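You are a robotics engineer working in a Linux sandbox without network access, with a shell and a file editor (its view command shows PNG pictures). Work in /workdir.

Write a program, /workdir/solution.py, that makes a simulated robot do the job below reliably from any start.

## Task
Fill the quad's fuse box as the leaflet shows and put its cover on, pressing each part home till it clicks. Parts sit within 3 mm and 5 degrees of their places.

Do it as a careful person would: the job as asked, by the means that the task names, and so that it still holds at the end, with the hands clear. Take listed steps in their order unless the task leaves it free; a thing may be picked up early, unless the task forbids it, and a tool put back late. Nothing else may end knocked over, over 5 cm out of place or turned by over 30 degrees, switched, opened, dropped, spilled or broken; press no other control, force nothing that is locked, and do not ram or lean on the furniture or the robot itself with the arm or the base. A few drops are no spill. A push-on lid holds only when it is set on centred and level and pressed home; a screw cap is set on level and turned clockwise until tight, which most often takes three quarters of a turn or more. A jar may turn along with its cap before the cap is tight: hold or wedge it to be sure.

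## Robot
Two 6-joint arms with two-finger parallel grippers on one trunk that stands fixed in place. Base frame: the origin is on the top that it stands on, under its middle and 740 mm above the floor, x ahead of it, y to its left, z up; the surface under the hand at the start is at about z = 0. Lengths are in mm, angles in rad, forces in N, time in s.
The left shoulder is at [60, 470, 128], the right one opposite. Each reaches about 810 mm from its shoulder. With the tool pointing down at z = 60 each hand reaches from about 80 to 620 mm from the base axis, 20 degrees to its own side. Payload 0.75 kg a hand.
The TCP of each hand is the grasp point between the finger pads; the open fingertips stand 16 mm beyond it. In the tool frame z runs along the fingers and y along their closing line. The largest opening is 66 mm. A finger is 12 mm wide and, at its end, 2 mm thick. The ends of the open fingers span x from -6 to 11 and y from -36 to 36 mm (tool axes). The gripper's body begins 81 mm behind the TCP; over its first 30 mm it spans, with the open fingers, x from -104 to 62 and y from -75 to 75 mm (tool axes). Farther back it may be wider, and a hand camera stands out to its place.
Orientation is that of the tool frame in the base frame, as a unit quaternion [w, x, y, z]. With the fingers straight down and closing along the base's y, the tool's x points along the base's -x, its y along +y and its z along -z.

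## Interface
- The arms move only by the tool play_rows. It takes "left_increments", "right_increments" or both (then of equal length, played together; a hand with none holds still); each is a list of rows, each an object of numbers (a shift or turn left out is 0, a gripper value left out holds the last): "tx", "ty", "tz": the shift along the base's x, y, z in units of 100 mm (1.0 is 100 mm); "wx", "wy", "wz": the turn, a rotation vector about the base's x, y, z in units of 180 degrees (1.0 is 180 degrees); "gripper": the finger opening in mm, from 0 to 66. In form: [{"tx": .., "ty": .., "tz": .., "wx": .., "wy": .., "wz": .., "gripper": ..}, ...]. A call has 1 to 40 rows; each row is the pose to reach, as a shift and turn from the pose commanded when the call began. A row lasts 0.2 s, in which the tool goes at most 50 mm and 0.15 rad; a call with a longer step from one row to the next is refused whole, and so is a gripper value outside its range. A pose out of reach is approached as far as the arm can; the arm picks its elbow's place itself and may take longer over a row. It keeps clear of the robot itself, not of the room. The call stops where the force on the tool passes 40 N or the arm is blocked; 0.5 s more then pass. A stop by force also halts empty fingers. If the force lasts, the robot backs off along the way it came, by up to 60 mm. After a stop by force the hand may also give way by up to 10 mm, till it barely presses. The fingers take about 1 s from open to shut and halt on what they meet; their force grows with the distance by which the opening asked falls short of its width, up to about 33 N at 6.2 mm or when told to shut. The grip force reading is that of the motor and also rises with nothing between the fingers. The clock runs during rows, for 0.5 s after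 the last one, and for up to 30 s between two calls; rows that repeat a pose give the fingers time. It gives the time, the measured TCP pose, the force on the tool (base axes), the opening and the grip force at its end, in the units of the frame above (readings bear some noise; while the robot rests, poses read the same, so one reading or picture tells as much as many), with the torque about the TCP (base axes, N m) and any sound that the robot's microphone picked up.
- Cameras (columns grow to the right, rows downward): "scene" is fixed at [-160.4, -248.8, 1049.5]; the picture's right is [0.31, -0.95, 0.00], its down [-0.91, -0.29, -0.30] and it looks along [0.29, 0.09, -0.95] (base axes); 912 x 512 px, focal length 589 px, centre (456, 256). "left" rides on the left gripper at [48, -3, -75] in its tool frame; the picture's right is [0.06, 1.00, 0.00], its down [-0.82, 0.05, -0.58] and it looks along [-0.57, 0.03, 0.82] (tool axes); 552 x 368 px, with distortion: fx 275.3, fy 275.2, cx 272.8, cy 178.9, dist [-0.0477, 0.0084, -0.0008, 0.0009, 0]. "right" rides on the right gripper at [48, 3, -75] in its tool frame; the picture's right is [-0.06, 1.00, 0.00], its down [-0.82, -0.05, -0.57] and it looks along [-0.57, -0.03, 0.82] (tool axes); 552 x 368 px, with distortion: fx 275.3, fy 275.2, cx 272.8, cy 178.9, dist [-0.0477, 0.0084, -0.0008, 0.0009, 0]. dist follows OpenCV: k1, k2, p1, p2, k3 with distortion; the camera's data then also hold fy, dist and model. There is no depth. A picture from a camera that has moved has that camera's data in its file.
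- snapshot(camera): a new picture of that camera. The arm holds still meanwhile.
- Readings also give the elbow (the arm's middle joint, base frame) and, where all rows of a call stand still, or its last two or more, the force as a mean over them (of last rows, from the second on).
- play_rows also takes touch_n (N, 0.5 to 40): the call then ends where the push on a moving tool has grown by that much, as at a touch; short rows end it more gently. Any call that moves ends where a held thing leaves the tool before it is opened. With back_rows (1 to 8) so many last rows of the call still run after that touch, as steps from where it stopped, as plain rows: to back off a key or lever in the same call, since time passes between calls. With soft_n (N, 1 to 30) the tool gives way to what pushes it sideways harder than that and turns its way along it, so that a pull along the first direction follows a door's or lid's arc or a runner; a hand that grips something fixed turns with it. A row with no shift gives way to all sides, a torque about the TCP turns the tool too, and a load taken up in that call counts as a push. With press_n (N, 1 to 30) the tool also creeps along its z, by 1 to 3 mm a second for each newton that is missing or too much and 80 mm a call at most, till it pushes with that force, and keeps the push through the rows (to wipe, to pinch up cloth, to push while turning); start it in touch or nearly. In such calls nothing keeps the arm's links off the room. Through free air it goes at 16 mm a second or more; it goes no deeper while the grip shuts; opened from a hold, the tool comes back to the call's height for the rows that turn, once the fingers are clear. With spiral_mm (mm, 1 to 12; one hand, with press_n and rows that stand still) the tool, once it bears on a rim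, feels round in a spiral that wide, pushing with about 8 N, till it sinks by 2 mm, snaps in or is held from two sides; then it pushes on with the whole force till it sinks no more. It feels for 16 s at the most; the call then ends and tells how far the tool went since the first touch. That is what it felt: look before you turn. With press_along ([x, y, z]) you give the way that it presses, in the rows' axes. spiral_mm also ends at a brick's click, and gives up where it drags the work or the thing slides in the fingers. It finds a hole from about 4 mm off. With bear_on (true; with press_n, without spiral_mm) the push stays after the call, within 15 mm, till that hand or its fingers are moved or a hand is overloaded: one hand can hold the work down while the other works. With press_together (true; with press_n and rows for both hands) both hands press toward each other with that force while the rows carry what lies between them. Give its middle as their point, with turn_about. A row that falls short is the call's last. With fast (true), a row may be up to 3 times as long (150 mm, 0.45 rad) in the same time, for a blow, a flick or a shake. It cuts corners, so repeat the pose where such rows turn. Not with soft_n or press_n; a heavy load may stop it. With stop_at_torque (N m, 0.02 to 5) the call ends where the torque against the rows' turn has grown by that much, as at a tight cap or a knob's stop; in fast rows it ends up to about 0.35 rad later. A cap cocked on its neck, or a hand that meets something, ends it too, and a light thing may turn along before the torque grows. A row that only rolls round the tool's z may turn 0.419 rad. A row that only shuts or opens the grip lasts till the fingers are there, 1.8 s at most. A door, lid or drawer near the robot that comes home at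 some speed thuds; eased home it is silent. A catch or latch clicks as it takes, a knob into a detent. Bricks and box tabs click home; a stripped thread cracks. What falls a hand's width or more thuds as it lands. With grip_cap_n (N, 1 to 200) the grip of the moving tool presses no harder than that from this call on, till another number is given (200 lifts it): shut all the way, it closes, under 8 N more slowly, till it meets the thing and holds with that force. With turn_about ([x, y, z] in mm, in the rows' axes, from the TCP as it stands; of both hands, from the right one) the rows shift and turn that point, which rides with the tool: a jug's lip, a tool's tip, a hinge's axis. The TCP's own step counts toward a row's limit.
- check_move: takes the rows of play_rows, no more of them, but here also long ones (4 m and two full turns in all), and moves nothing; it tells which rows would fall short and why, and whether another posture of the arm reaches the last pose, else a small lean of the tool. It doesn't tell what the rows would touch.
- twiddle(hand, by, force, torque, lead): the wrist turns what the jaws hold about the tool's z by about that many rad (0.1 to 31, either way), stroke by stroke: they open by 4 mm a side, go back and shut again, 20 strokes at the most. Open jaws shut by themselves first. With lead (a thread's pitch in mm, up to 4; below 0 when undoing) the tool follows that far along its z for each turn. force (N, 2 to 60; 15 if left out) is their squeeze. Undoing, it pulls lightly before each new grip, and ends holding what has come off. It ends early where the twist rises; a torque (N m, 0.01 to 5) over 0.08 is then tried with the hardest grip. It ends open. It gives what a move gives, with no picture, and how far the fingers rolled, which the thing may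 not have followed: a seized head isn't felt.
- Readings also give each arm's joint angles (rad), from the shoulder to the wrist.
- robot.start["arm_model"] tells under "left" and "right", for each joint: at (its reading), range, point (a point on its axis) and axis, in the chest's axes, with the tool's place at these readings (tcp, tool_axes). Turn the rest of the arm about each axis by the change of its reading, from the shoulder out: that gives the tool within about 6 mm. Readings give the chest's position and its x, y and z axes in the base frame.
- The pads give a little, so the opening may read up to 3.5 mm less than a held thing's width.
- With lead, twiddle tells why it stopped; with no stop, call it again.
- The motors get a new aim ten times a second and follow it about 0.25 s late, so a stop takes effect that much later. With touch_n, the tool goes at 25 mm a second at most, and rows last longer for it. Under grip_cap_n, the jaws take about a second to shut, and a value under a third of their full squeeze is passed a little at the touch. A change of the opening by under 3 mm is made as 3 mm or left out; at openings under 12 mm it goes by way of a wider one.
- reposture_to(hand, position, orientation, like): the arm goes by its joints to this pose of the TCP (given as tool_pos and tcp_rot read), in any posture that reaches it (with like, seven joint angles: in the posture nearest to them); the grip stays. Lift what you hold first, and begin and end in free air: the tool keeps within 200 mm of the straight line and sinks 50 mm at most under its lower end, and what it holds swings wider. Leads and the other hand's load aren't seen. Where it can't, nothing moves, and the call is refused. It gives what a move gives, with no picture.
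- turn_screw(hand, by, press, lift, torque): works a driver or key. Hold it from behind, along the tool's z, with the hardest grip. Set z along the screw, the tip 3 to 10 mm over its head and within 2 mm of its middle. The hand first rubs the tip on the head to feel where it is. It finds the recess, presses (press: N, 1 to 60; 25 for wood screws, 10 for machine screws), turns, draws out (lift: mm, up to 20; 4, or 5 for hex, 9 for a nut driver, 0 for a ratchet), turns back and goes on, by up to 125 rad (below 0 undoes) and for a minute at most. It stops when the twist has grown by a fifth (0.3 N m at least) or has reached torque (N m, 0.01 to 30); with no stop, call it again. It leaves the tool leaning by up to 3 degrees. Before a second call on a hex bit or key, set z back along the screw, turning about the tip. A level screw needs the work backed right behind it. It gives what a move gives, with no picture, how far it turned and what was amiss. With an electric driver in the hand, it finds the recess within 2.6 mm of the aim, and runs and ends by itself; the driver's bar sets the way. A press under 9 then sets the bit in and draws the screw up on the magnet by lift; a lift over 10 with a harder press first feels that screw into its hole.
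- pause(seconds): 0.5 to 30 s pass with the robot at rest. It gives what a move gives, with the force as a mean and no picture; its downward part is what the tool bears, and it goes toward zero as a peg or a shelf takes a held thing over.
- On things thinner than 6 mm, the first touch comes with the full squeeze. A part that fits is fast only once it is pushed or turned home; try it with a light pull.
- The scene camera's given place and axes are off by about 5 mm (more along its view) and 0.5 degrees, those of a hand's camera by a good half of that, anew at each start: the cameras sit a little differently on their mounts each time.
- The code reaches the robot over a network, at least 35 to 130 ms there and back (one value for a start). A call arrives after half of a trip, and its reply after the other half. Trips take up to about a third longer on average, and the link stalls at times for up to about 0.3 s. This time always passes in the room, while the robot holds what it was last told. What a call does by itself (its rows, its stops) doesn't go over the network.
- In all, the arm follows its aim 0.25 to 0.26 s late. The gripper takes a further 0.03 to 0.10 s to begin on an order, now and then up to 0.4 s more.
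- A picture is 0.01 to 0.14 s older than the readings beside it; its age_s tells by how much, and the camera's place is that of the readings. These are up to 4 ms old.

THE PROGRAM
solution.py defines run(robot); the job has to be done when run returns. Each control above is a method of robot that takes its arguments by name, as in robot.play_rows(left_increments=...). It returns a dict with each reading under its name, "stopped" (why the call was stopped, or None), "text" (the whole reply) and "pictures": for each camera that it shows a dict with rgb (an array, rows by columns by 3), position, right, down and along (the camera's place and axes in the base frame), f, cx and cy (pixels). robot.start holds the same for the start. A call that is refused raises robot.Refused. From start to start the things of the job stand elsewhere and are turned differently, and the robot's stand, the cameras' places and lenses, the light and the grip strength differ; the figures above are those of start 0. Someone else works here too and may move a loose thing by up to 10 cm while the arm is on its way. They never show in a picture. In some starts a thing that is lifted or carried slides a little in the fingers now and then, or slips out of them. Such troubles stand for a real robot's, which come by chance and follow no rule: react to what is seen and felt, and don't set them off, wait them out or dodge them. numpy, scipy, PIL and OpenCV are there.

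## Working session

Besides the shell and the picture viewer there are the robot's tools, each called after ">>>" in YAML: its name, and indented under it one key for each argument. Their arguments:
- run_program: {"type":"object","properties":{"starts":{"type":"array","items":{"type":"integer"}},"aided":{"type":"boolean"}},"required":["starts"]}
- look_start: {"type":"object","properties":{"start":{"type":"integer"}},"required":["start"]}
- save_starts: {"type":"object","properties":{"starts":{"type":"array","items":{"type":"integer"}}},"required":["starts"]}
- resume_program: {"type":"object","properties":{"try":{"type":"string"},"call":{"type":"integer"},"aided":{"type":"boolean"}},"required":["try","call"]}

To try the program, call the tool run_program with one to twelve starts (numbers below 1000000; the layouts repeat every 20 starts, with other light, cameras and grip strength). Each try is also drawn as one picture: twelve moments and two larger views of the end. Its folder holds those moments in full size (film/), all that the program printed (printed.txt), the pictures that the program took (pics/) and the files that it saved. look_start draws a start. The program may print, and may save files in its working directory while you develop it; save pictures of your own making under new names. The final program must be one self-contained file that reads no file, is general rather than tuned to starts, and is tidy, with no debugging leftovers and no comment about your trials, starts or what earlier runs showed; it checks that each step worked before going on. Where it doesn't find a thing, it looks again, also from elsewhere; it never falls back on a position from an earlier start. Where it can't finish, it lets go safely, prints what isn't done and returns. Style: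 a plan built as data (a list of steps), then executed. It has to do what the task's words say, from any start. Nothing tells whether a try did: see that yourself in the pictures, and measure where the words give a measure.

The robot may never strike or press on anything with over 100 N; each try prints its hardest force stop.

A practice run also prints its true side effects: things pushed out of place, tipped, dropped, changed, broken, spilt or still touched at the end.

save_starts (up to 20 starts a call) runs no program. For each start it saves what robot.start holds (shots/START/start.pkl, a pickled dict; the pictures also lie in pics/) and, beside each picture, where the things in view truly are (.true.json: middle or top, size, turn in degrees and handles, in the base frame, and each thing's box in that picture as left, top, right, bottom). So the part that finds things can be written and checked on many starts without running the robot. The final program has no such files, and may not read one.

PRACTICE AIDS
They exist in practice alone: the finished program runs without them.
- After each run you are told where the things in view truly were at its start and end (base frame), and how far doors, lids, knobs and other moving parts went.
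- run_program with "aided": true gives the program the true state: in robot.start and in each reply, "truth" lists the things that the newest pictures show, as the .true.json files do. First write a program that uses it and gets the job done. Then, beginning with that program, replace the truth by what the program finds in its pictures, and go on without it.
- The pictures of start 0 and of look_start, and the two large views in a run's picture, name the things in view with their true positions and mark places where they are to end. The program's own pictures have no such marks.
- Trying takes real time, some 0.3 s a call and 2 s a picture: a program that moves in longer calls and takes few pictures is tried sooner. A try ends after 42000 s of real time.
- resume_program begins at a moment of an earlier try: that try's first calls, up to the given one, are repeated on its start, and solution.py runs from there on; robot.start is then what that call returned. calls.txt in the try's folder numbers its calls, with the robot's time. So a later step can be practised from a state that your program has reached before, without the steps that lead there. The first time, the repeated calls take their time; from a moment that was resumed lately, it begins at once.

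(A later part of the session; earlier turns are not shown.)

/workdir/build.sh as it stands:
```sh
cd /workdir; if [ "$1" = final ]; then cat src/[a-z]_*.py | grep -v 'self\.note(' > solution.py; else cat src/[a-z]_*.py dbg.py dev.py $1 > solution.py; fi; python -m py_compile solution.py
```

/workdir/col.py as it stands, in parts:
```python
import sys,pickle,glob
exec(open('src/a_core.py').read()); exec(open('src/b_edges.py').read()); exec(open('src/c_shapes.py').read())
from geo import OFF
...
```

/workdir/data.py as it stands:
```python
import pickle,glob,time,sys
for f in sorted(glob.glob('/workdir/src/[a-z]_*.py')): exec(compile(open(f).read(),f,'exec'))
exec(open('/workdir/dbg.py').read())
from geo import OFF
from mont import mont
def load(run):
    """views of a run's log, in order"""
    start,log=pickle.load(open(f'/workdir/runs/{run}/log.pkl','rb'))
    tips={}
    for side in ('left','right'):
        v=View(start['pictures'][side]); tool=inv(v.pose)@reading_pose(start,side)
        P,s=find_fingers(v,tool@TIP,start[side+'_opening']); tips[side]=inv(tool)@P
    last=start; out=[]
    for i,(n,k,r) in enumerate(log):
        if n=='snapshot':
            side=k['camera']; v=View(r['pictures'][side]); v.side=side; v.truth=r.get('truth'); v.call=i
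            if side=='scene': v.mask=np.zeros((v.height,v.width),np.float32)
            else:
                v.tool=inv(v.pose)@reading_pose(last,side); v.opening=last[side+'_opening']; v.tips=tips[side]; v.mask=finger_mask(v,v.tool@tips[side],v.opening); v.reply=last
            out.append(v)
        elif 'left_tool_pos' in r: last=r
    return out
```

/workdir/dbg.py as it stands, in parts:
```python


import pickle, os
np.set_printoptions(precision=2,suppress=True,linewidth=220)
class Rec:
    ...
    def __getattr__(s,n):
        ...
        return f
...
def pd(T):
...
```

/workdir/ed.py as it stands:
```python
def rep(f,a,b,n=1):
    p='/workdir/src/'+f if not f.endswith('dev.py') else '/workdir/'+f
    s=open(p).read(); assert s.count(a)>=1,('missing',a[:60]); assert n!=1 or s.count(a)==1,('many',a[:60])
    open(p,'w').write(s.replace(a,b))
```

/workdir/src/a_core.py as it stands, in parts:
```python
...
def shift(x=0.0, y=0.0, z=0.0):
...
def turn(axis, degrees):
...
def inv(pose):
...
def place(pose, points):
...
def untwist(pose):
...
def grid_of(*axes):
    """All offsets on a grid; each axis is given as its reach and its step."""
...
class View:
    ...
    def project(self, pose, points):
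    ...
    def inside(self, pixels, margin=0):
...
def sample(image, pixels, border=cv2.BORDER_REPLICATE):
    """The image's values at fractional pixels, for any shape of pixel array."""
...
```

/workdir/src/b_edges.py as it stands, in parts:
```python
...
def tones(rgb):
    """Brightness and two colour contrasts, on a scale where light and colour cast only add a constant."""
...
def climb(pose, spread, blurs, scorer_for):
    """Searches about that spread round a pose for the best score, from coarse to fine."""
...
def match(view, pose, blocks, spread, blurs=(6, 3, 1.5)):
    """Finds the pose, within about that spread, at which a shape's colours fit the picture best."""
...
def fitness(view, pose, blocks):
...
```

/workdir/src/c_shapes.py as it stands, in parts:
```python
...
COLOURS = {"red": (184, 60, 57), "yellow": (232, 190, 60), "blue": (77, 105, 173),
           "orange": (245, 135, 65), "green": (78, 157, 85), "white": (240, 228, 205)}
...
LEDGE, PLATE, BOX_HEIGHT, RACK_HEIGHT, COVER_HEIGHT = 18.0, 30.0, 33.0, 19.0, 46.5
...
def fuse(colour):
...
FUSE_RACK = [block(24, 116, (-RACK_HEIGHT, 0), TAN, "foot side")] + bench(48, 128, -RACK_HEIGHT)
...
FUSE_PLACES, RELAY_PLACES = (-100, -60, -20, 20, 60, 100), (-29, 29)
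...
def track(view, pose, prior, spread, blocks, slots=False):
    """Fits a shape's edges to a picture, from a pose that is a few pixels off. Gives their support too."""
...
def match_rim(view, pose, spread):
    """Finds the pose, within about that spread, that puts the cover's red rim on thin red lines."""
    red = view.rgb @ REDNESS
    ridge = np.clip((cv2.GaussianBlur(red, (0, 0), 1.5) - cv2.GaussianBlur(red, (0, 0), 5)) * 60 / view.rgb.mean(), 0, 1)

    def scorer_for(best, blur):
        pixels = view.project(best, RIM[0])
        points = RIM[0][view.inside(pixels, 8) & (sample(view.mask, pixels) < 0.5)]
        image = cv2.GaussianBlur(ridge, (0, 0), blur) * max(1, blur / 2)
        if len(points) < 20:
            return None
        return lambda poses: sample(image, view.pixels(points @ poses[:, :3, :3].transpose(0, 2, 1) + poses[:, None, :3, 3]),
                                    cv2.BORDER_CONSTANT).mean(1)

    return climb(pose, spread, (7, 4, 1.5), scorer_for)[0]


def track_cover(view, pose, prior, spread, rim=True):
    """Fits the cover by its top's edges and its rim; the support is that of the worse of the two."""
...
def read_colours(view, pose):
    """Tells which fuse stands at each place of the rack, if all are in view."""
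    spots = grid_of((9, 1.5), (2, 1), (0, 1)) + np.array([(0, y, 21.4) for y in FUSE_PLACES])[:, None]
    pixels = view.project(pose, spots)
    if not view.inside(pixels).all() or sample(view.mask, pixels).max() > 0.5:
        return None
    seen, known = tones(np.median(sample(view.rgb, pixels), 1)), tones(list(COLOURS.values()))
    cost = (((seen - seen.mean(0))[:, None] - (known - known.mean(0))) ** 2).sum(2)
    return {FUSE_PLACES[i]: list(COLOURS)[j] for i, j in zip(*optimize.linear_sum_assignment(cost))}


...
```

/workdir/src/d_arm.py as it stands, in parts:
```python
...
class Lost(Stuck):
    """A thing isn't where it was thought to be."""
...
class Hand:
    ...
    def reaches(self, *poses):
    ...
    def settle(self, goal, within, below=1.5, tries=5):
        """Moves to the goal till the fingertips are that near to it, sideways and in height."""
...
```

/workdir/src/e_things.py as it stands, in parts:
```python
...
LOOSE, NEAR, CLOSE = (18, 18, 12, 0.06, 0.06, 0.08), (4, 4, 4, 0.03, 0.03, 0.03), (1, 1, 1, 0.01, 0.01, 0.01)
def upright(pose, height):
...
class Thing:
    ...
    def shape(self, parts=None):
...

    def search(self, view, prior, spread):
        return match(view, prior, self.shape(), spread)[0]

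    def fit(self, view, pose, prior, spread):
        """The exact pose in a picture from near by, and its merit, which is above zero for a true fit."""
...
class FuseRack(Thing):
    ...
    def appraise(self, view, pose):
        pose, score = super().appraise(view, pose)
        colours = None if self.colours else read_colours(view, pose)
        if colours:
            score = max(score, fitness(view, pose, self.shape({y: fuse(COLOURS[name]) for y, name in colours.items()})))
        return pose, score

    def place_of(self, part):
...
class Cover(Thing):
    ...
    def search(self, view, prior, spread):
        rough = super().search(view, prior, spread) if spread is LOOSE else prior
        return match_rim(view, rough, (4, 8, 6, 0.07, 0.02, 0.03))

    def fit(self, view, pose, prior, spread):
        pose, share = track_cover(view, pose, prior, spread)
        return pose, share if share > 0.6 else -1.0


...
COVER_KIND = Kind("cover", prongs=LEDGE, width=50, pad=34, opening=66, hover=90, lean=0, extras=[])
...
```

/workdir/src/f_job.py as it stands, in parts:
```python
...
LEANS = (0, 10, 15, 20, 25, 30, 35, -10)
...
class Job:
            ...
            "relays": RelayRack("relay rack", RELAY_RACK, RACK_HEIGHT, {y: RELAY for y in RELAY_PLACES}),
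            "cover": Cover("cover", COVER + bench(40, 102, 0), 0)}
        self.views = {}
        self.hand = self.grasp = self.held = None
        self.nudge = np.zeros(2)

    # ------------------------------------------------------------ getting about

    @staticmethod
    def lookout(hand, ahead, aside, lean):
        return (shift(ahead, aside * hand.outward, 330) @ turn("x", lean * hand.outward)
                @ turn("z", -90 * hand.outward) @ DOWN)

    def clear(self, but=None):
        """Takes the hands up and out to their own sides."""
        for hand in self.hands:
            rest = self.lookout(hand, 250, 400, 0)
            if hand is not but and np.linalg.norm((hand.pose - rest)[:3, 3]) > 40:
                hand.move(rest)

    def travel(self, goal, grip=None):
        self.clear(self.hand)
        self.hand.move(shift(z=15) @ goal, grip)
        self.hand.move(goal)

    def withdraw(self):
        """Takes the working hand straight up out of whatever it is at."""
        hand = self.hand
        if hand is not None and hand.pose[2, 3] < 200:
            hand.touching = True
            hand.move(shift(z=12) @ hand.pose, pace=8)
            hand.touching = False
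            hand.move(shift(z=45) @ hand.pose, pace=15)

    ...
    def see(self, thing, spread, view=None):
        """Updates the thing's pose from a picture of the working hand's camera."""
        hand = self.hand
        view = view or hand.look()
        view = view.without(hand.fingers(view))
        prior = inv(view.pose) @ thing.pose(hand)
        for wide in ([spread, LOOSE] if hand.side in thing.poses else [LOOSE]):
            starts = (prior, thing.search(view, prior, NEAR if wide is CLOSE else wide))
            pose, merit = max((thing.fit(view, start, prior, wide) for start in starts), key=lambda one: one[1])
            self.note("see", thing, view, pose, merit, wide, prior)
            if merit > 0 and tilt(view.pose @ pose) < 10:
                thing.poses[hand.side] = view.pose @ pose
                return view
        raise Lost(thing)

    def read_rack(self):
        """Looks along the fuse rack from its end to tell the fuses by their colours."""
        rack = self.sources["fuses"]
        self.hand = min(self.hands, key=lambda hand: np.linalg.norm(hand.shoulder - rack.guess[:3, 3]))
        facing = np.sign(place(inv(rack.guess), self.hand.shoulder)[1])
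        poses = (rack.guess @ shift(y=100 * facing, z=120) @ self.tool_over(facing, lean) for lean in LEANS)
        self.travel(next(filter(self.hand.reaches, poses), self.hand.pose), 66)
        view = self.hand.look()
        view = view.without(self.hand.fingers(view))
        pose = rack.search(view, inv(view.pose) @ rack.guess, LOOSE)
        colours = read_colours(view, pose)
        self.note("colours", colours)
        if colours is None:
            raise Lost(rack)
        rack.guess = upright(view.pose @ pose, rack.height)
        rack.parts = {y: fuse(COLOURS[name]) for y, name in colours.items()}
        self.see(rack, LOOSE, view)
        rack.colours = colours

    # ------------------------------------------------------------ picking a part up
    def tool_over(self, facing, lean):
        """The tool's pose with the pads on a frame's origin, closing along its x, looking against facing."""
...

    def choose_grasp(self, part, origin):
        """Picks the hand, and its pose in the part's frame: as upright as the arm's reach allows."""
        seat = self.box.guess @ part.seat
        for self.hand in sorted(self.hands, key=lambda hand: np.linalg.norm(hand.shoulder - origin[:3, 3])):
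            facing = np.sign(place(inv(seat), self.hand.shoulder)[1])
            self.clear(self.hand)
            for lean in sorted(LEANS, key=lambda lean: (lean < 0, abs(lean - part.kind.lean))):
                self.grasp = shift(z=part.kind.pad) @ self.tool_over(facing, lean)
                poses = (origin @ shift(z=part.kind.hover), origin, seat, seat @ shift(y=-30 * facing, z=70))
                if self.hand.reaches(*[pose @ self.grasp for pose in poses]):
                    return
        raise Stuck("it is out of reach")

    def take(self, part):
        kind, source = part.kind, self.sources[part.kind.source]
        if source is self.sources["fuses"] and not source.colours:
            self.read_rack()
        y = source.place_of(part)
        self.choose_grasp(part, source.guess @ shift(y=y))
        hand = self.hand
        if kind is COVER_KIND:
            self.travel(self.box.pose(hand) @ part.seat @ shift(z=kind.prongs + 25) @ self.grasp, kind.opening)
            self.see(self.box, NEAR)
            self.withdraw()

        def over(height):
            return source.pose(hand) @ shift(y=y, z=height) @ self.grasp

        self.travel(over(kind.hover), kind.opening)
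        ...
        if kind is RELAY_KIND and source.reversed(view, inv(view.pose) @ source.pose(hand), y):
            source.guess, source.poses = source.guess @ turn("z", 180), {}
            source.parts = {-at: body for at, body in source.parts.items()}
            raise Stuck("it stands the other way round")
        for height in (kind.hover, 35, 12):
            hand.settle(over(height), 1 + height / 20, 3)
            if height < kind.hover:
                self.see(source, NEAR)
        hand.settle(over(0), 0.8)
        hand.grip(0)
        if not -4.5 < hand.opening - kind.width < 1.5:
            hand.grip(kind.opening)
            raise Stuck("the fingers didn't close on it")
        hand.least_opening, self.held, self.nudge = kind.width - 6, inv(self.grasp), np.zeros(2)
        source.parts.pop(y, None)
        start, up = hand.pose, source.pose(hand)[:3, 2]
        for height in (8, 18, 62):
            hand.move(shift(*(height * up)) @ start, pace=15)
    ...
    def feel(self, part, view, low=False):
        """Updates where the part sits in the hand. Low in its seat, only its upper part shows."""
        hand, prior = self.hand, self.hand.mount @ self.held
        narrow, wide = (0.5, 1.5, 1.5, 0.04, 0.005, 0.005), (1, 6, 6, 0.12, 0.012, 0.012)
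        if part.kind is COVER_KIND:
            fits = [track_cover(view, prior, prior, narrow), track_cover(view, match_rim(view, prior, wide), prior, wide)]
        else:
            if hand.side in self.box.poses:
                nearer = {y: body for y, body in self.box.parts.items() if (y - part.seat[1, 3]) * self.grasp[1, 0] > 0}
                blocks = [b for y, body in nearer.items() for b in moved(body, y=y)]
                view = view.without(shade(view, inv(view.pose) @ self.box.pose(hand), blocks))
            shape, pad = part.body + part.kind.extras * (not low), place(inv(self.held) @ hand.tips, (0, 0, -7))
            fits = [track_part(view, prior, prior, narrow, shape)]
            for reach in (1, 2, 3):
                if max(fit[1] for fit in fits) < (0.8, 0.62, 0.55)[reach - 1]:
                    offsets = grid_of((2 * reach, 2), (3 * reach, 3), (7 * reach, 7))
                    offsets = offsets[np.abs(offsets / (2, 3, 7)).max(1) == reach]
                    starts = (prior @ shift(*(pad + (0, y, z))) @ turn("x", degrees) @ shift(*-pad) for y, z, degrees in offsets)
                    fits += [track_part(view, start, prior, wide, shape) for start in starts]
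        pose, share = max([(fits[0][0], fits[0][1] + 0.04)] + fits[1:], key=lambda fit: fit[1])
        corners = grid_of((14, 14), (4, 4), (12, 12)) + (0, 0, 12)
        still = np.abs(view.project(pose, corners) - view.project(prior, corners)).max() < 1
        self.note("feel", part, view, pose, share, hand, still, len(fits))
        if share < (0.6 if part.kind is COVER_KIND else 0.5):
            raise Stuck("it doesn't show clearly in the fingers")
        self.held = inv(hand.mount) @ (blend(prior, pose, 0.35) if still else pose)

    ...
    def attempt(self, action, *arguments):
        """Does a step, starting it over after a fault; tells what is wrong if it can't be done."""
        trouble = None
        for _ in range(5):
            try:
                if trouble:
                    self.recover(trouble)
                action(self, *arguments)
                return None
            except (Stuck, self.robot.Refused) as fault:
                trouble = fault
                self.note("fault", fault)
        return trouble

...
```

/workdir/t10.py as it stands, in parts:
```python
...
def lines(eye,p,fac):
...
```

View /workdir/v/a.png

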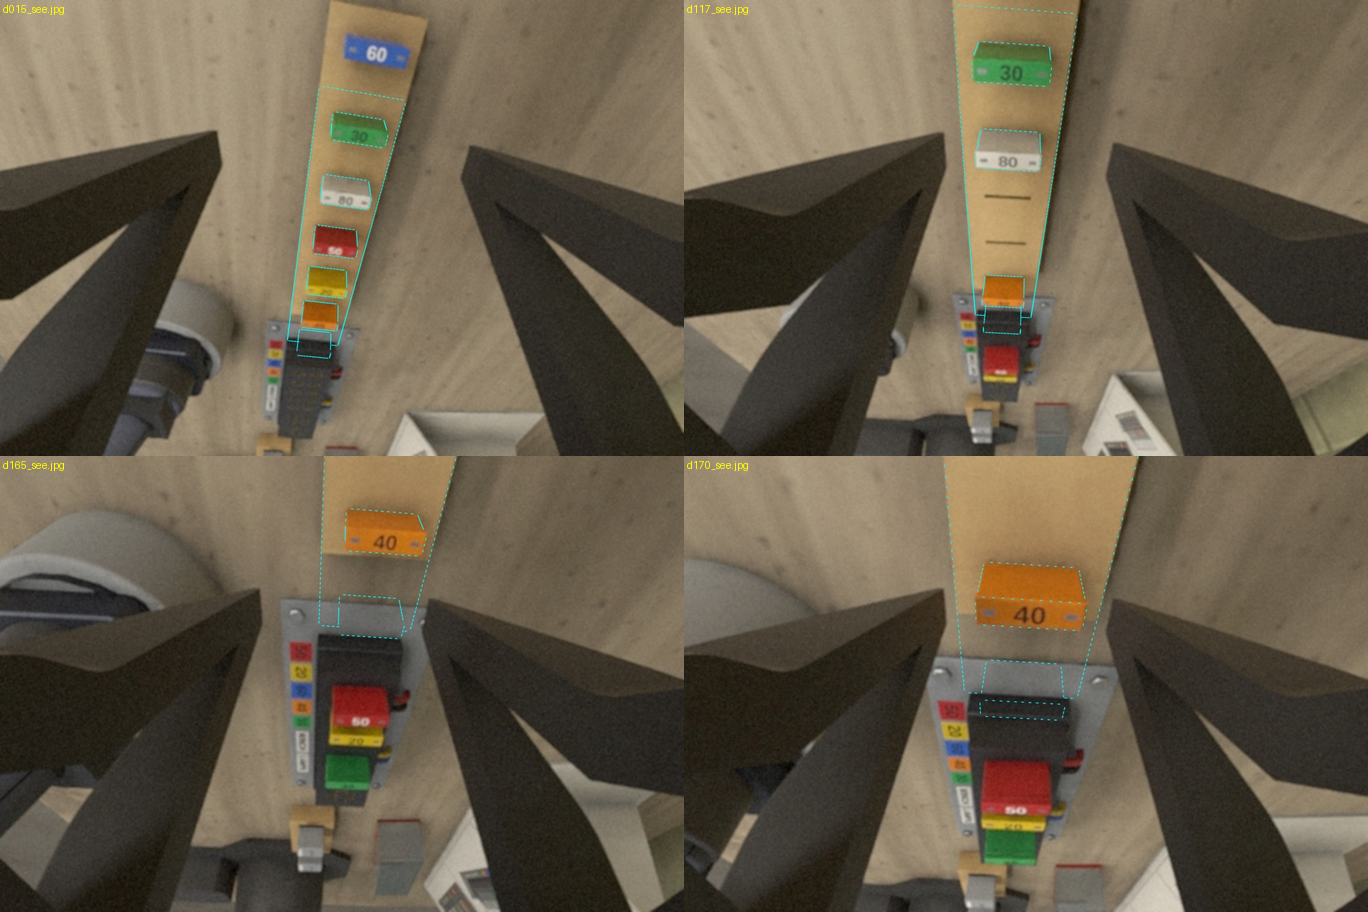

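```bash
cd /workdir; cat > t13.py <<'E'
from data import *
import os
for run in sorted(glob.glob('runs/01[056]_*')):
    run=run[5:]
    if not os.path.exists(f'runs/{run}/notes.pkl') or os.path.getsize(f'runs/{run}/notes.pkl')==0: continue
    N=[n for n in pickle.load(open(f'runs/{run}/notes.pkl','rb')) if n[1]=='see' and n[2]=='fuse rack']
    n=N[0]; v={v.call+1:v for v in load(run)}[n[0]]
    rack=FuseRack("fuse rack", FUSE_RACK, RACK_HEIGHT, {y: fuse(None) for y in FUSE_PLACES})
    out=[]
    for dy in (-40,0,40):
        pose=rack.search(v,inv(v.pose)@n[3]@shift(y=dy+5,x=8),LOOSE)
        spots = grid_of((9, 1.5), (2, 1), (0, 1)) + np.array([(0, y, 21.4) for y in FUSE_PLACES])[:, None]
        pixels=v.project(pose,spots)
        seen, known = tones(np.median(sample(v.rgb, pixels), 1)), tones(list(COLOURS.values()))
        cost = (((seen - seen.mean(0))[:, None] - (known - known.mean(0))) ** 2).sum(2)
        i,j=optimize.linear_sum_assignment(cost)
        sh=rack.shape({FUSE_PLACES[a]:fuse(list(COLOURS.values())[b]) for a,b in zip(i,j)})
        p2,s=track(v,pose,pose,LOOSE,sh)
        out.append(f'dy {pd(inv(n[3])@v.pose@pose)[1]:.0f} in {v.inside(pixels).all():d} worst {np.sqrt(cost[i,j].max()):.2f} like {fitness(v,p2,sh):.2f} sh {s:.2f} |')
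    print(run,*out)
E
python t13.py
```

```text
016_start20 dy -38 in 1 worst 0.71 like 0.71 sh 0.82 | dy 2 in 1 worst 0.33 like 0.93 sh 0.98 | dy 42 in 0 worst 0.59 like 0.89 sh 0.91 |
016_start21 dy 3 in 1 worst 0.76 like 0.78 sh 0.74 | dy 1 in 1 worst 0.70 like 0.78 sh 0.75 | dy 41 in 1 worst 0.41 like 0.91 sh 0.98 |
016_start24 dy -45 in 1 worst 0.93 like 0.77 sh 0.77 | dy 1 in 1 worst 0.38 like 0.94 sh 0.99 | dy 43 in 1 worst 0.65 like 0.89 sh 0.86 |
016_start25 dy -41 in 1 worst 0.95 like 0.58 sh 0.69 | dy 3 in 1 worst 0.35 like 0.94 sh 0.99 | dy 42 in 1 worst 0.52 like 0.89 sh 0.87 |
016_start31 dy 3 in 1 worst 1.00 like 0.78 sh 0.67 | dy 3 in 1 worst 0.76 like 0.74 sh 0.69 | dy 42 in 1 worst 0.50 like 0.91 sh 0.98 |
016_start36 dy 6 in 1 worst 0.63 like 0.69 sh 0.66 | dy 4 in 1 worst 0.85 like 0.64 sh 0.60 | dy 41 in 1 worst 0.38 like 0.90 sh 1.00 |
```

```bash
cd /workdir; awk '$1>=398 && $1<=436' runs/016_start24/notes.txt | cut -c1-130; python mont.py v/a.png 2 0.62 runs/016_start24/d415_feel.jpg runs/016_start24/d424_shift.jpg
```

```text
401 see cover m 0.62 w 4 [-0.6 -0.6 0.5 -0.7 -1.2 -0.1]
405 see cover m 0.67 w 4 [-0.5 -0.1 1.1 0. 0.2 0. ]
415 feel cover s 0.53 n2 [ 2.4 -0.9 -1.8 0.2 0.1 -0.1] 49.5
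415 fault it doesn't show clearly in the fingers
421 feel cover s 0.66 n2 [ 1.8 4.4 -1.1 -1.4 -2.7 -0.2] 49.5
421 see fuse box m 1.72 w 4 [-0.4 0.9 -0.3 0.1 0.9 0.5]
421 hover [-0.1 3.7] h 65.7 [-1.4 -3.3 -0.4] [-2. -4. -2.] ([126.0, -103.0, 104.0], 3, -90.0)
424 shifted s 0.89 [-0.3 0.3 -1. ] [ 1.3 -0.3 -0.1]
424 fault it moved in the fingers
430 feel cover s 0.93 n2 [ 2.1 -1.4 -2.1 0.2 -3.7 -0.1] 49.5
430 see fuse box m 1.73 w 4 [ 1. 0.2 0.3 0.1 -0.3 -0.2]
430 hover [-0.2 -6.9] h 61.4 [ 1.3 -0.7 0. ] [-1. -4. -2.] ([128.0, -108.0, 101.0], 1, -89.0)
433 shifted s 0.92 [-0. -0. 0.1] [ 0. -0. -0.1]
433 see fuse box m 1.70 w 4 [-0.1 1.5 -4.2 2. 0.7 0.6]
433 hover [-0.7 -0.4] h 49.8 [-2.2 -0.9 -0.9] [-1. -4. -2.] ([127.0, -100.0, 86.0], 1, -90.0)
436 shifted s 0.99 [-0. 0.5 0. ] [-0.2 -0. -0.2]
436 see fuse box m 1.71 w 4 [ 0.9 -0.2 0.4 -0.2 -0.9 -0.3]
436 hover [-0.7 0.8] h 31.4 [0.3 0.9 0.3] [-0. -3. -1.] ([128.0, -99.0, 67.0], 2, -89.0)
```

View /workdir/v/a.png

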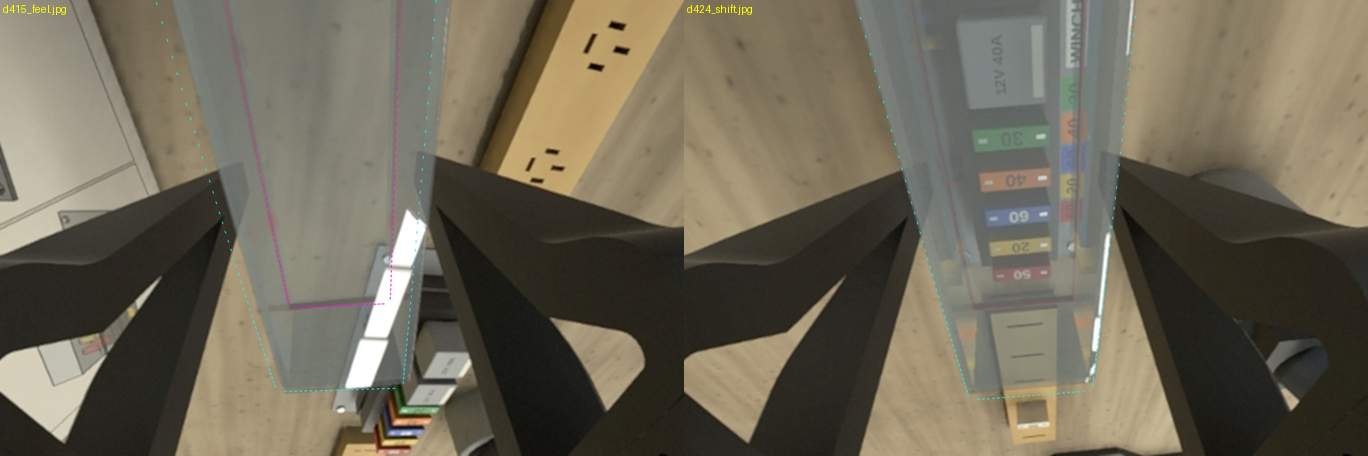

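```bash
cd /workdir; grep -h "see cover\|feel cover" runs/016_start2[045]/notes.txt | cut -c1-100; python mont.py v/a.png 2 0.62 runs/016_start24/d39[5-9]_see.jpg runs/016_start24/d40[15]_see.jpg
```

```text
401 see cover m 0.99 w 18 [17.4 0.3 -3.7 0.4 0.1 -0.8]
405 see cover m 0.94 w 4 [-0.2 1.2 0.4 -0.2 -0.1 -0. ]
408 see cover m 0.99 w 4 [-0. 0.6 0.4 0. 0. -0. ]
417 feel cover s 1.00 n2 [ 0.1 0. 0.9 0.3 -0.1 0.4] 49.1
421 feel cover s 0.98 n2 [ 0.1 0.4 0.8 0.1 -0.2 0.4] 49.1
396 see cover m 0.62 w 18 [-2.3 -5.1 -0.8 1.9 4. -1. ]
401 see cover m 0.62 w 4 [-0.6 -0.6 0.5 -0.7 -1.2 -0.1]
405 see cover m 0.67 w 4 [-0.5 -0.1 1.1 0. 0.2 0. ]
415 feel cover s 0.53 n2 [ 2.4 -0.9 -1.8 0.2 0.1 -0.1] 49.5
421 feel cover s 0.66 n2 [ 1.8 4.4 -1.1 -1.4 -2.7 -0.2] 49.5
430 feel cover s 0.93 n2 [ 2.1 -1.4 -2.1 0.2 -3.7 -0.1] 49.5
378 see cover m 1.00 w 18 [ -5.9 -18.7 -1.8 -3.2 1.7 -1.3]
381 see cover m 0.98 w 4 [ 2. 4.4 1. -0. 0.1 0.3]
383 see cover m 0.98 w 4 [0.3 1.9 0.2 0.1 0. 0.1]
389 feel cover s 0.99 n2 [-0. 0.1 0.8 0.4 0. -0.1] 49.2
393 feel cover s 0.98 n2 [-0. 0.6 0.9 0. -0.1 -0.2] 49.2
```

View /workdir/v/a.png

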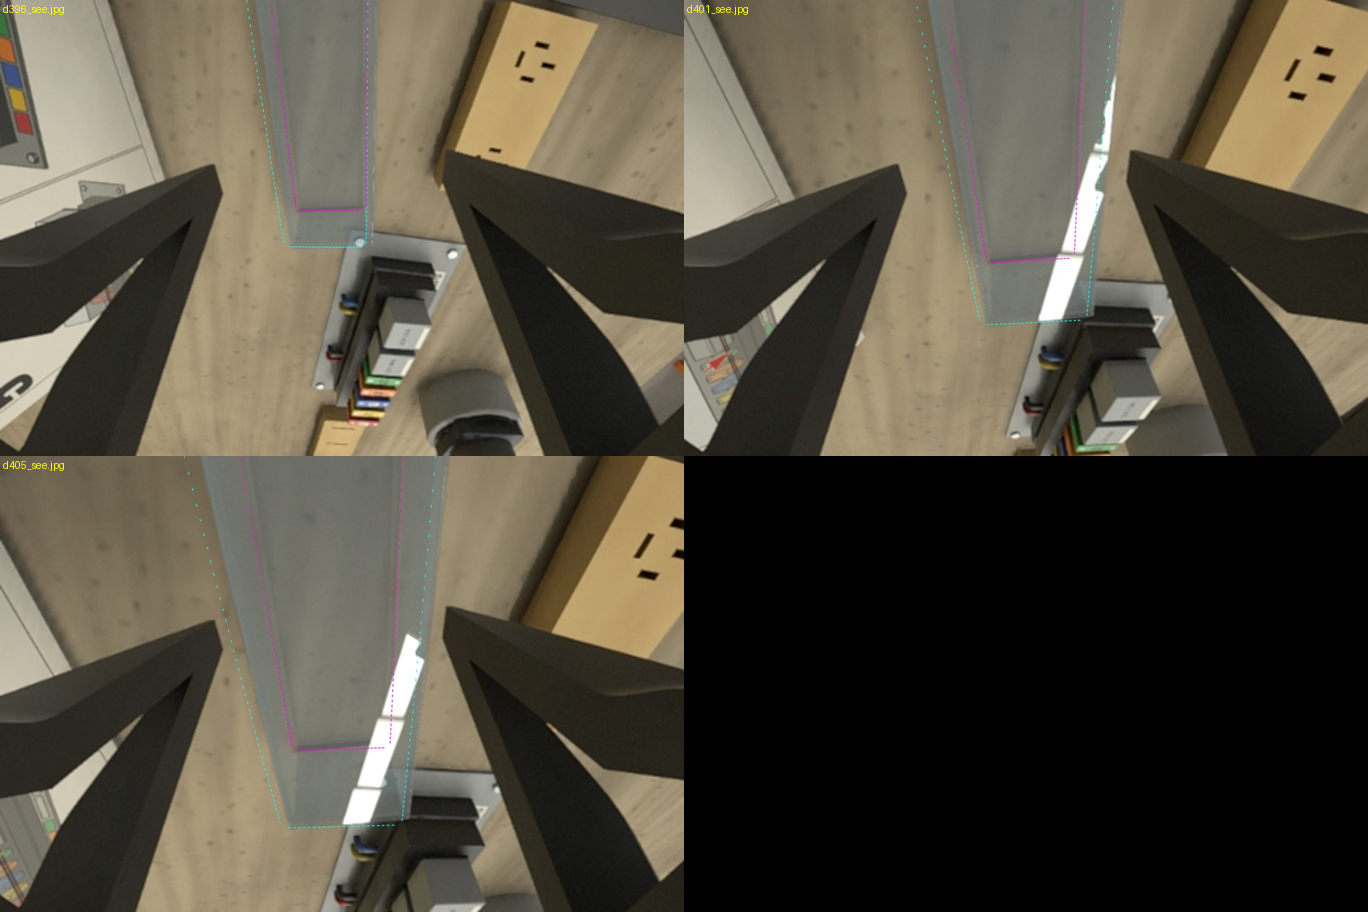

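```bash
cd /workdir; python - <<'E'
from ed import rep
C='c_shapes.py'
rep(C,'''    """Finds the pose, within about that spread, that puts the cover's red rim on thin red lines."""''','''    """Poses within about that spread that put the cover's red rim on thin red lines; the rim leaves its roll open."""''')
rep(C,'''    return climb(pose, spread, (7, 4, 1.5), scorer_for)[0]
''','''    best = climb(pose, spread, (7, 4, 1.5), scorer_for)[0]
    return [best @ turn("y", degrees) for degrees in (0, -2, 2, -4, 4, -6, 6)]
''')
rep(C,'''    """Tells which fuse stands at each place of the rack, if all are in view."""''','''    """Tells which fuse stands at each place of the rack, and how far the worst is from its colour."""''')
rep(C,'''        return None
    seen, known''','''        return None, np.inf
    seen, known''')
rep(C,'''    return {FUSE_PLACES[i]: list(COLOURS)[j] for i, j in zip(*optimize.linear_sum_assignment(cost))}
''','''    places, names = optimize.linear_sum_assignment(cost)
    return {FUSE_PLACES[i]: list(COLOURS)[j] for i, j in zip(places, names)}, np.sqrt(cost[places, names].max())
''')
T='e_things.py'
rep(T,'''    def search(self, view, prior, spread):
        return match(view, prior, self.shape(), spread)[0]
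''','''    def search(self, view, prior, spread):
        """Rough poses to start a fit from; rows of like parts can mislead a wide search, so it has several."""
        return [match(view, prior @ shift(y=y), self.shape(), spread)[0] for y in ((0, -35, 35) if spread is LOOSE else (0,))]
''')
rep(T,'''        colours = None if self.colours else read_colours(view, pose)
        if colours:
            score = max(score, fitness(view, pose, self.shape({y: fuse(COLOURS[name]) for y, name in colours.items()})))
        return pose, score
''','''        colours = None if self.colours else read_colours(view, pose)[0]
        if colours:
            score = max(score, fitness(view, pose, self.shape(self.fuses(colours))))
        return pose, score

    @staticmethod
    def fuses(colours):
        return {y: fuse(COLOURS[name]) for y, name in colours.items()}

    def read(self, view, rough):
        """The merit of a rough pose for the full rack, the exact pose, and the fuses' colours."""
        colours, doubt = read_colours(view, rough)
        if colours is None:
            return -1.0, rough, None
        shape = self.shape(self.fuses(colours))
        pose, share = track(view, rough, rough, LOOSE, shape)
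        return share + fitness(view, pose, shape) - doubt, pose, colours
''')
rep(T,'''        rough = super().search(view, prior, spread) if spread is LOOSE else prior
        return match_rim(view, rough, (4, 8, 6, 0.07, 0.02, 0.03))
''','''        roughs = super().search(view, prior, spread) if spread is LOOSE else [prior]
        return [pose for rough in roughs for pose in match_rim(view, rough, (4, 8, 6, 0.07, 0.02, 0.03))]
''')
rep(T,'share if share > 0.6 else','share if share > 0.7 else')
J='f_job.py'
rep(J,'starts = (prior, thing.search(view, prior, NEAR if wide is CLOSE else wide))','starts = [prior] + thing.search(view, prior, NEAR if wide is CLOSE else wide)')
rep(J,'shift(y=100 * facing, z=120)','shift(y=110 * facing, z=150)')
rep(J,'''        pose = rack.search(view, inv(view.pose) @ rack.guess, LOOSE)
        colours = read_colours(view, pose)
        self.note("colours", colours)
        if colours is None:
            raise Lost(rack)
        rack.guess = upright(view.pose @ pose, rack.height)
        rack.parts = {y: fuse(COLOURS[name]) for y, name in colours.items()}
        self.see(rack, LOOSE, view)
        rack.colours = colours
''','''        roughs = [pose for y in (-18, 18) for pose in rack.search(view, inv(view.pose) @ rack.guess @ shift(y=y), LOOSE)]
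        merit, pose, colours = max((rack.read(view, rough) for rough in roughs), key=lambda one: one[0])
        self.note("colours", colours, round(merit, 2), untwist(inv(rack.guess) @ view.pose @ pose)[:3].round())
        if merit < 1.15:
            raise Lost(rack)
        rack.colours, rack.parts, rack.poses[self.hand.side] = colours, rack.fuses(colours), view.pose @ pose
''')
rep(J,'''            fits = [track_cover(view, prior, prior, narrow), track_cover(view, match_rim(view, prior, wide), prior, wide)]
''','''            wide = (2, 6, 6, 0.12, 0.04, 0.012)
            fits = [track_cover(view, prior, prior, narrow)]
            fits += [track_cover(view, start, prior, wide) for start in match_rim(view, prior, wide)]
''')
rep(J,'(0.6 if part.kind is COVER_KIND else 0.5)','(0.7 if part.kind is COVER_KIND else 0.5)')
rep(J,'''            return source.pose(hand) @ shift(y=y, z=height) @ self.grasp
''','''            return source.pose(hand) @ shift(y=y) @ self.grasp @ self.backed(height)
''')
rep(J,'''    def choose_grasp(self, part, origin):
        """Picks the hand, and its pose in the part's frame: as upright as the arm's reach allows."""
        seat = self.box.guess @ part.seat
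        for self.hand in sorted(self.hands, key=lambda hand: np.linalg.norm(hand.shoulder - origin[:3, 3])):
            facing = np.sign(place(inv(seat), self.hand.shoulder)[1])
            self.clear(self.hand)
            for lean in sorted(LEANS, key=lambda lean: (lean < 0, abs(lean - part.kind.lean))):
                self.grasp = shift(z=part.kind.pad) @ self.tool_over(facing, lean)
                poses = (origin @ shift(z=part.kind.hover), origin, seat, seat @ shift(y=-30 * facing, z=70))
                if self.hand.reaches(*[pose @ self.grasp for pose in poses]):
                    return
''','''    @staticmethod
    def backed(distance):
        """The tool's step back from a thing that keeps the thing in the camera's view."""
        return shift(x=0.2 * distance, z=-distance)

    def choose_grasp(self, part, source, y):
        """Picks the hand, and its pose in the part's frame, with the best lean that the arm's reach allows."""
        for self.hand in sorted(self.hands, key=lambda hand: np.linalg.norm(hand.shoulder - place(source.guess, (0, y, 0)))):
            hand = self.hand
            origin, seat = source.pose(hand) @ shift(y=y), self.box.pose(hand) @ part.seat
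            facing, spare = np.sign(place(inv(seat), hand.shoulder)[1]), 12 if hand.side in self.box.poses else 35
            self.clear(hand)
            for lean in sorted(LEANS, key=lambda lean: (lean < 0, abs(lean - part.kind.lean))):
                self.grasp = grasp = shift(z=part.kind.pad) @ self.tool_over(facing, lean)
                if hand.reaches(origin @ grasp @ self.backed(part.kind.hover), origin @ grasp,
                                seat @ shift(y=-spare * facing, z=70) @ grasp, seat @ grasp):
                    return
''')
rep(J,'self.choose_grasp(part, source.guess @ shift(y=y))','self.choose_grasp(part, source, y)')
rep(J,'''        hand.settle(over(0), 0.8)
''','''        hand.settle(over(0), 0.8)
''')
E
sh build.sh
```

```text
(no output)
```

>>> run_program:
  starts: [21,24,31,36,32,34,22,26]
  aided: true

```text
start 21: the program ran to its end; ended at 570 s after 436 calls; force stops 0; side effects: none; picture: runs/017_start21/film.png
truly, at the start (base frame, mm): yellow maxi fuse middle [128.0, 100.0, 23.0], turned -90.0 degrees; green maxi fuse middle [128.0, 220.0, 23.0], turned -90.0 degrees; orange maxi fuse middle [128.0, 60.0, 23.0], turned -90.0 degrees; red maxi fuse middle [128.0, 140.0, 23.0], turned -90.0 degrees; blue maxi fuse middle [128.0, 260.0, 23.0], turned -90.0 degrees; cube relay middle [103.0, -281.0, 26.0], turned -90.0 degrees; cube relay middle [103.0, -339.0, 26.0], turned -90.0 degrees; clear fuse cover middle [215.0, -375.0, 23.0], turned -84.0 degrees; fuse box leaflet middle [383.0, -355.0, 133.0], turned -84.0 degrees; white maxi fuse middle [128.0, 180.0, 23.0], turned -90.0 degrees
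truly, at the end (base frame, mm): yellow maxi fuse middle [128.0, -47.0, 38.0], turned -90.0 degrees; green maxi fuse middle [129.0, -101.0, 38.0], turned -90.0 degrees; orange maxi fuse middle [128.0, -83.0, 38.0], turned -90.0 degrees; red maxi fuse middle [128.0, -29.0, 38.0], turned -90.0 degrees; blue maxi fuse middle [128.0, -65.0, 38.0], turned -90.0 degrees; cube relay middle [128.0, -129.0, 41.0], turned -90.0 degrees; cube relay middle [128.0, -163.0, 40.0], turned -90.0 degrees; clear fuse cover middle [128.0, -100.0, 40.0], turned -90.0 degrees; fuse box leaflet middle [383.0, -355.0, 133.0], turned -84.0 degrees; flashlight middle [438.0, 485.0, 22.0], turned -35.0 degrees; white maxi fuse middle [128.0, 180.0, 23.0], turned -90.0 degrees
The fuse box is filled and covered.
cpu 116

start 24: the program ran to its end; ended at 587 s after 439 calls; force stops 0; side effects: none; picture: runs/017_start24/film.png
truly, at the start (base frame, mm): yellow maxi fuse middle [128.0, 100.0, 23.0], turned -90.0 degrees; green maxi fuse middle [128.0, 220.0, 23.0], turned -90.0 degrees; orange maxi fuse middle [128.0, 60.0, 23.0], turned -90.0 degrees; red maxi fuse middle [128.0, 140.0, 23.0], turned -90.0 degrees; blue maxi fuse middle [128.0, 260.0, 23.0], turned -90.0 degrees; cube relay middle [103.0, -281.0, 26.0], turned -90.0 degrees; cube relay middle [103.0, -339.0, 26.0], turned -90.0 degrees; clear fuse cover middle [209.0, -307.0, 23.0], turned -77.0 degrees; fuse box leaflet middle [423.0, -333.0, 133.0], turned -78.0 degrees; white maxi fuse middle [128.0, 180.0, 23.0], turned -90.0 degrees
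truly, at the end (base frame, mm): yellow maxi fuse middle [128.0, -47.0, 38.0], turned -90.0 degrees; green maxi fuse middle [128.0, -101.0, 38.0], turned -90.0 degrees; orange maxi fuse middle [128.0, -83.0, 37.0], turned -90.0 degrees; red maxi fuse middle [127.0, -29.0, 38.0], turned -90.0 degrees; blue maxi fuse middle [127.0, -65.0, 38.0], turned -90.0 degrees; cube relay middle [128.0, -129.0, 41.0], turned -90.0 degrees; cube relay middle [128.0, -163.0, 40.0], turned -90.0 degrees; clear fuse cover middle [128.0, -100.0, 40.0], turned -90.0 degrees; fuse box leaflet middle [423.0, -333.0, 133.0], turned -78.0 degrees; flashlight middle [438.0, 485.0, 22.0], turned -35.0 degrees; white maxi fuse middle [128.0, 180.0, 23.0], turned -90.0 degrees
The fuse box is filled and covered.
cpu 109

start 31: the program ran to its end; ended at 288 s after 178 calls; force stops 4, the hardest at 51 N; side effects: fb green is still touched; picture: runs/017_start31/film.png
truly, at the start (base frame, mm): yellow maxi fuse middle [278.0, 50.0, 23.0], turned -90.0 degrees; green maxi fuse middle [278.0, 170.0, 23.0], turned -90.0 degrees; orange maxi fuse middle [278.0, 10.0, 23.0], turned -90.0 degrees; red maxi fuse middle [278.0, 90.0, 23.0], turned -90.0 degrees; blue maxi fuse middle [278.0, 210.0, 23.0], turned -90.0 degrees; cube relay middle [253.0, -331.0, 26.0], turned -90.0 degrees; cube relay middle [253.0, -389.0, 26.0], turned -90.0 degrees; clear fuse cover middle [335.0, -393.0, 23.0], turned -84.0 degrees; white maxi fuse middle [278.0, 130.0, 23.0], turned -90.0 degrees; fuse box leaflet middle [559.0, -379.0, 133.0], turned -106.0 degrees
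truly, at the end (base frame, mm): yellow maxi fuse middle [278.0, -97.0, 38.0], turned -90.0 degrees; green maxi fuse middle [147.0, 222.0, 6.0], turned -92.0 degrees; orange maxi fuse middle [278.0, 10.0, 23.0], turned -90.0 degrees; red maxi fuse middle [279.0, -79.0, 38.0], turned -90.0 degrees; blue maxi fuse middle [278.0, 210.0, 23.0], turned -90.0 degrees; cube relay middle [253.0, -331.0, 26.0], turned -90.0 degrees; cube relay middle [253.0, -389.0, 26.0], turned -90.0 degrees; clear fuse cover middle [335.0, -393.0, 23.0], turned -84.0 degrees; white maxi fuse middle [278.0, 130.0, 23.0], turned -90.0 degrees; fuse box leaflet middle [559.0, -379.0, 133.0], turned -106.0 degrees
145 FAULT it doesn't click
149 FAULT stopped in row 9 (left hand): the force on the tool passed its limit at 47 N (the readings are from 
160 FAULT stopped in row 15 (left hand): the force on the tool passed its limit at 45 N (the readings are from
171 FAULT stopped in row 3 (left hand): the force on the tool passed its limit at 43 N (the readings are from 
178 FAULT stopped in row 8 (left hand): the force on the tool passed its limit at 51 N (the readings are from 
Stopped: stopped in row 8 (left hand): the force on the tool passed its limit at 51 N (the readings are from after the stop); the commanded pose is now the measured one. Not done: fit the green fuse, fit the orange fuse, fit the blue fuse, fit the winch relay, fit the lamps relay, fit the cover, take the hands clear
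cpu 60

start 36: the program ran to its end; ended at 598 s after 453 calls; force stops 0; side effects: none; picture: runs/017_start36/film.png
truly, at the start (base frame, mm): yellow maxi fuse middle [278.0, 50.0, 23.0], turned -90.0 degrees; green maxi fuse middle [278.0, 170.0, 23.0], turned -90.0 degrees; orange maxi fuse middle [278.0, 10.0, 23.0], turned -90.0 degrees; red maxi fuse middle [278.0, 90.0, 23.0], turned -90.0 degrees; blue maxi fuse middle [278.0, 210.0, 23.0], turned -90.0 degrees; cube relay middle [253.0, -331.0, 26.0], turned -90.0 degrees; cube relay middle [253.0, -389.0, 26.0], turned -90.0 degrees; clear fuse cover middle [318.0, -385.0, 23.0], turned -93.0 degrees; white maxi fuse middle [278.0, 130.0, 23.0], turned -90.0 degrees; fuse box leaflet middle [515.0, -390.0, 133.0], turned -85.0 degrees
truly, at the end (base frame, mm): yellow maxi fuse middle [277.0, -97.0, 38.0], turned -90.0 degrees; green maxi fuse middle [277.0, -151.0, 38.0], turned -90.0 degrees; orange maxi fuse middle [278.0, -133.0, 39.0], turned -90.0 degrees; red maxi fuse middle [278.0, -79.0, 38.0], turned -90.0 degrees; blue maxi fuse middle [278.0, -115.0, 38.0], turned -90.0 degrees; cube relay middle [278.0, -179.0, 41.0], turned -90.0 degrees; cube relay middle [278.0, -213.0, 40.0], turned -90.0 degrees; clear fuse cover middle [278.0, -150.0, 40.0], turned -90.0 degrees; fuse box leaflet middle [515.0, -390.0, 133.0], turned -85.0 degrees; white maxi fuse middle [278.0, 130.0, 23.0], turned -90.0 degrees
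415 FAULT it moved in the fingers
The fuse box is filled and covered.
cpu 110

start 32: the program ran to its end; ended at 689 s after 508 calls; force stops 0; side effects: none; picture: runs/017_start32/film.png
truly, at the start (base frame, mm): yellow maxi fuse middle [278.0, 50.0, 23.0], turned -90.0 degrees; green maxi fuse middle [278.0, 170.0, 23.0], turned -90.0 degrees; orange maxi fuse middle [278.0, 10.0, 23.0], turned -90.0 degrees; red maxi fuse middle [278.0, 90.0, 23.0], turned -90.0 degrees; blue maxi fuse middle [278.0, 210.0, 23.0], turned -90.0 degrees; cube relay middle [253.0, -331.0, 26.0], turned -90.0 degrees; cube relay middle [253.0, -389.0, 26.0], turned -90.0 degrees; clear fuse cover middle [330.0, -445.0, 23.0], turned -93.0 degrees; white maxi fuse middle [278.0, 130.0, 23.0], turned -90.0 degrees; fuse box leaflet middle [531.0, -395.0, 133.0], turned -83.0 degrees
truly, at the end (base frame, mm): yellow maxi fuse middle [279.0, -97.0, 38.0], turned -90.0 degrees; green maxi fuse middle [278.0, -151.0, 38.0], turned -90.0 degrees; orange maxi fuse middle [278.0, -133.0, 38.0], turned -90.0 degrees; red maxi fuse middle [279.0, -79.0, 38.0], turned -90.0 degrees; blue maxi fuse middle [278.0, -115.0, 38.0], turned -90.0 degrees; cube relay middle [278.0, -179.0, 41.0], turned -90.0 degrees; cube relay middle [278.0, -213.0, 40.0], turned -90.0 degrees; clear fuse cover middle [278.0, -150.0, 40.0], turned -90.0 degrees; fuse box leaflet middle [531.0, -395.0, 133.0], turned -83.0 degrees; white maxi fuse middle [278.0, 130.0, 23.0], turned -90.0 degrees
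197 FAULT it doesn't click
The fuse box is filled and covered.
cpu 140

start 34: the program ran to its end; ended at 601 s after 472 calls; force stops 0; side effects: none; picture: runs/017_start34/film.png
truly, at the start (base frame, mm): yellow maxi fuse middle [278.0, 50.0, 23.0], turned -90.0 degrees; green maxi fuse middle [278.0, 170.0, 23.0], turned -90.0 degrees; orange maxi fuse middle [278.0, 10.0, 23.0], turned -90.0 degrees; red maxi fuse middle [278.0, 90.0, 23.0], turned -90.0 degrees; blue maxi fuse middle [278.0, 210.0, 23.0], turned -90.0 degrees; cube relay middle [253.0, -331.0, 26.0], turned -90.0 degrees; cube relay middle [253.0, -389.0, 26.0], turned -90.0 degrees; clear fuse cover middle [323.0, -429.0, 23.0], turned -89.0 degrees; white maxi fuse middle [278.0, 130.0, 23.0], turned -90.0 degrees; fuse box leaflet middle [542.0, -398.0, 133.0], turned -88.0 degrees
truly, at the end (base frame, mm): yellow maxi fuse middle [278.0, -97.0, 39.0], turned -90.0 degrees; green maxi fuse middle [277.0, -151.0, 38.0], turned -90.0 degrees; orange maxi fuse middle [279.0, -133.0, 38.0], turned -90.0 degrees; red maxi fuse middle [279.0, -79.0, 38.0], turned -90.0 degrees; blue maxi fuse middle [278.0, -115.0, 38.0], turned -90.0 degrees; cube relay middle [278.0, -179.0, 40.0], turned -90.0 degrees; cube relay middle [278.0, -213.0, 41.0], turned -90.0 degrees; clear fuse cover middle [278.0, -150.0, 40.0], turned -90.0 degrees; fuse box leaflet middle [542.0, -398.0, 133.0], turned -88.0 degrees; white maxi fuse middle [278.0, 130.0, 23.0], turned -90.0 degrees
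427 FAULT it caught on the box's edge
439 FAULT it moved in the fingers
The fuse box is filled and covered.
cpu 113

start 22: the program ran to its end; ended at 572 s after 441 calls; force stops 0; side effects: none; picture: runs/017_start22/film.png
truly, at the start (base frame, mm): yellow maxi fuse middle [128.0, 100.0, 23.0], turned -90.0 degrees; green maxi fuse middle [128.0, 220.0, 23.0], turned -90.0 degrees; orange maxi fuse middle [128.0, 60.0, 23.0], turned -90.0 degrees; red maxi fuse middle [128.0, 140.0, 23.0], turned -90.0 degrees; blue maxi fuse middle [128.0, 260.0, 23.0], turned -90.0 degrees; cube relay middle [103.0, -281.0, 26.0], turned -90.0 degrees; cube relay middle [103.0, -339.0, 26.0], turned -90.0 degrees; clear fuse cover middle [212.0, -307.0, 23.0], turned -95.0 degrees; fuse box leaflet middle [412.0, -336.0, 133.0], turned -76.0 degrees; white maxi fuse middle [128.0, 180.0, 23.0], turned -90.0 degrees; flashlight middle [438.0, 485.0, 22.0], turned -35.0 degrees
truly, at the end (base frame, mm): yellow maxi fuse middle [128.0, -47.0, 38.0], turned -90.0 degrees; green maxi fuse middle [129.0, -101.0, 38.0], turned -90.0 degrees; orange maxi fuse middle [129.0, -83.0, 38.0], turned -90.0 degrees; red maxi fuse middle [128.0, -29.0, 38.0], turned -90.0 degrees; blue maxi fuse middle [129.0, -65.0, 38.0], turned -90.0 degrees; cube relay middle [128.0, -128.0, 41.0], turned -90.0 degrees; cube relay middle [128.0, -163.0, 40.0], turned -90.0 degrees; clear fuse cover middle [128.0, -100.0, 40.0], turned -90.0 degrees; fuse box leaflet middle [412.0, -336.0, 133.0], turned -76.0 degrees; flashlight middle [438.0, 485.0, 22.0], turned -35.0 degrees; white maxi fuse middle [128.0, 180.0, 23.0], turned -90.0 degrees
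The fuse box is filled and covered.
cpu 108

start 26: the program ran to its end; ended at 578 s after 428 calls; force stops 1, the hardest at 84 N; side effects: none; picture: runs/017_start26/film.png
truly, at the start (base frame, mm): yellow maxi fuse middle [128.0, 100.0, 23.0], turned -90.0 degrees; green maxi fuse middle [128.0, 220.0, 23.0], turned -90.0 degrees; orange maxi fuse middle [128.0, 60.0, 23.0], turned -90.0 degrees; red maxi fuse middle [128.0, 140.0, 23.0], turned -90.0 degrees; blue maxi fuse middle [128.0, 260.0, 23.0], turned -90.0 degrees; cube relay middle [103.0, -281.0, 26.0], turned -90.0 degrees; cube relay middle [103.0, -339.0, 26.0], turned -90.0 degrees; clear fuse cover middle [198.0, -269.0, 23.0], turned -105.0 degrees; fuse box leaflet middle [377.0, -332.0, 133.0], turned -87.0 degrees; white maxi fuse middle [128.0, 180.0, 23.0], turned -90.0 degrees; flashlight middle [438.0, 485.0, 22.0], turned -35.0 degrees
truly, at the end (base frame, mm): yellow maxi fuse middle [128.0, -47.0, 38.0], turned -90.0 degrees; green maxi fuse middle [129.0, -101.0, 38.0], turned -90.0 degrees; orange maxi fuse middle [128.0, -83.0, 37.0], turned -90.0 degrees; red maxi fuse middle [128.0, -29.0, 38.0], turned -90.0 degrees; blue maxi fuse middle [127.0, -65.0, 38.0], turned -90.0 degrees; cube relay middle [128.0, -129.0, 41.0], turned -91.0 degrees; cube relay middle [103.0, -339.0, 26.0], turned -90.0 degrees; clear fuse cover middle [198.0, -269.0, 23.0], turned -105.0 degrees; flashlight middle [438.0, 485.0, 22.0], turned -35.0 degrees; white maxi fuse middle [128.0, 180.0, 23.0], turned -90.0 degrees
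375 FAULT the fingers didn't close on it
378 FAULT stopped in row 17 (right hand): the force on the tool passed its limit at 84 N (the readings are fro
405 FAULT the fingers didn't close on it
409 FAULT the relay rack isn't where it was seen
427 FAULT the rows must be a list of 1 to 40 entries
Stopped: the rows must be a list of 1 to 40 entries. Not done: fit the lamps relay, fit the cover, take the hands clear
cpu 105
```

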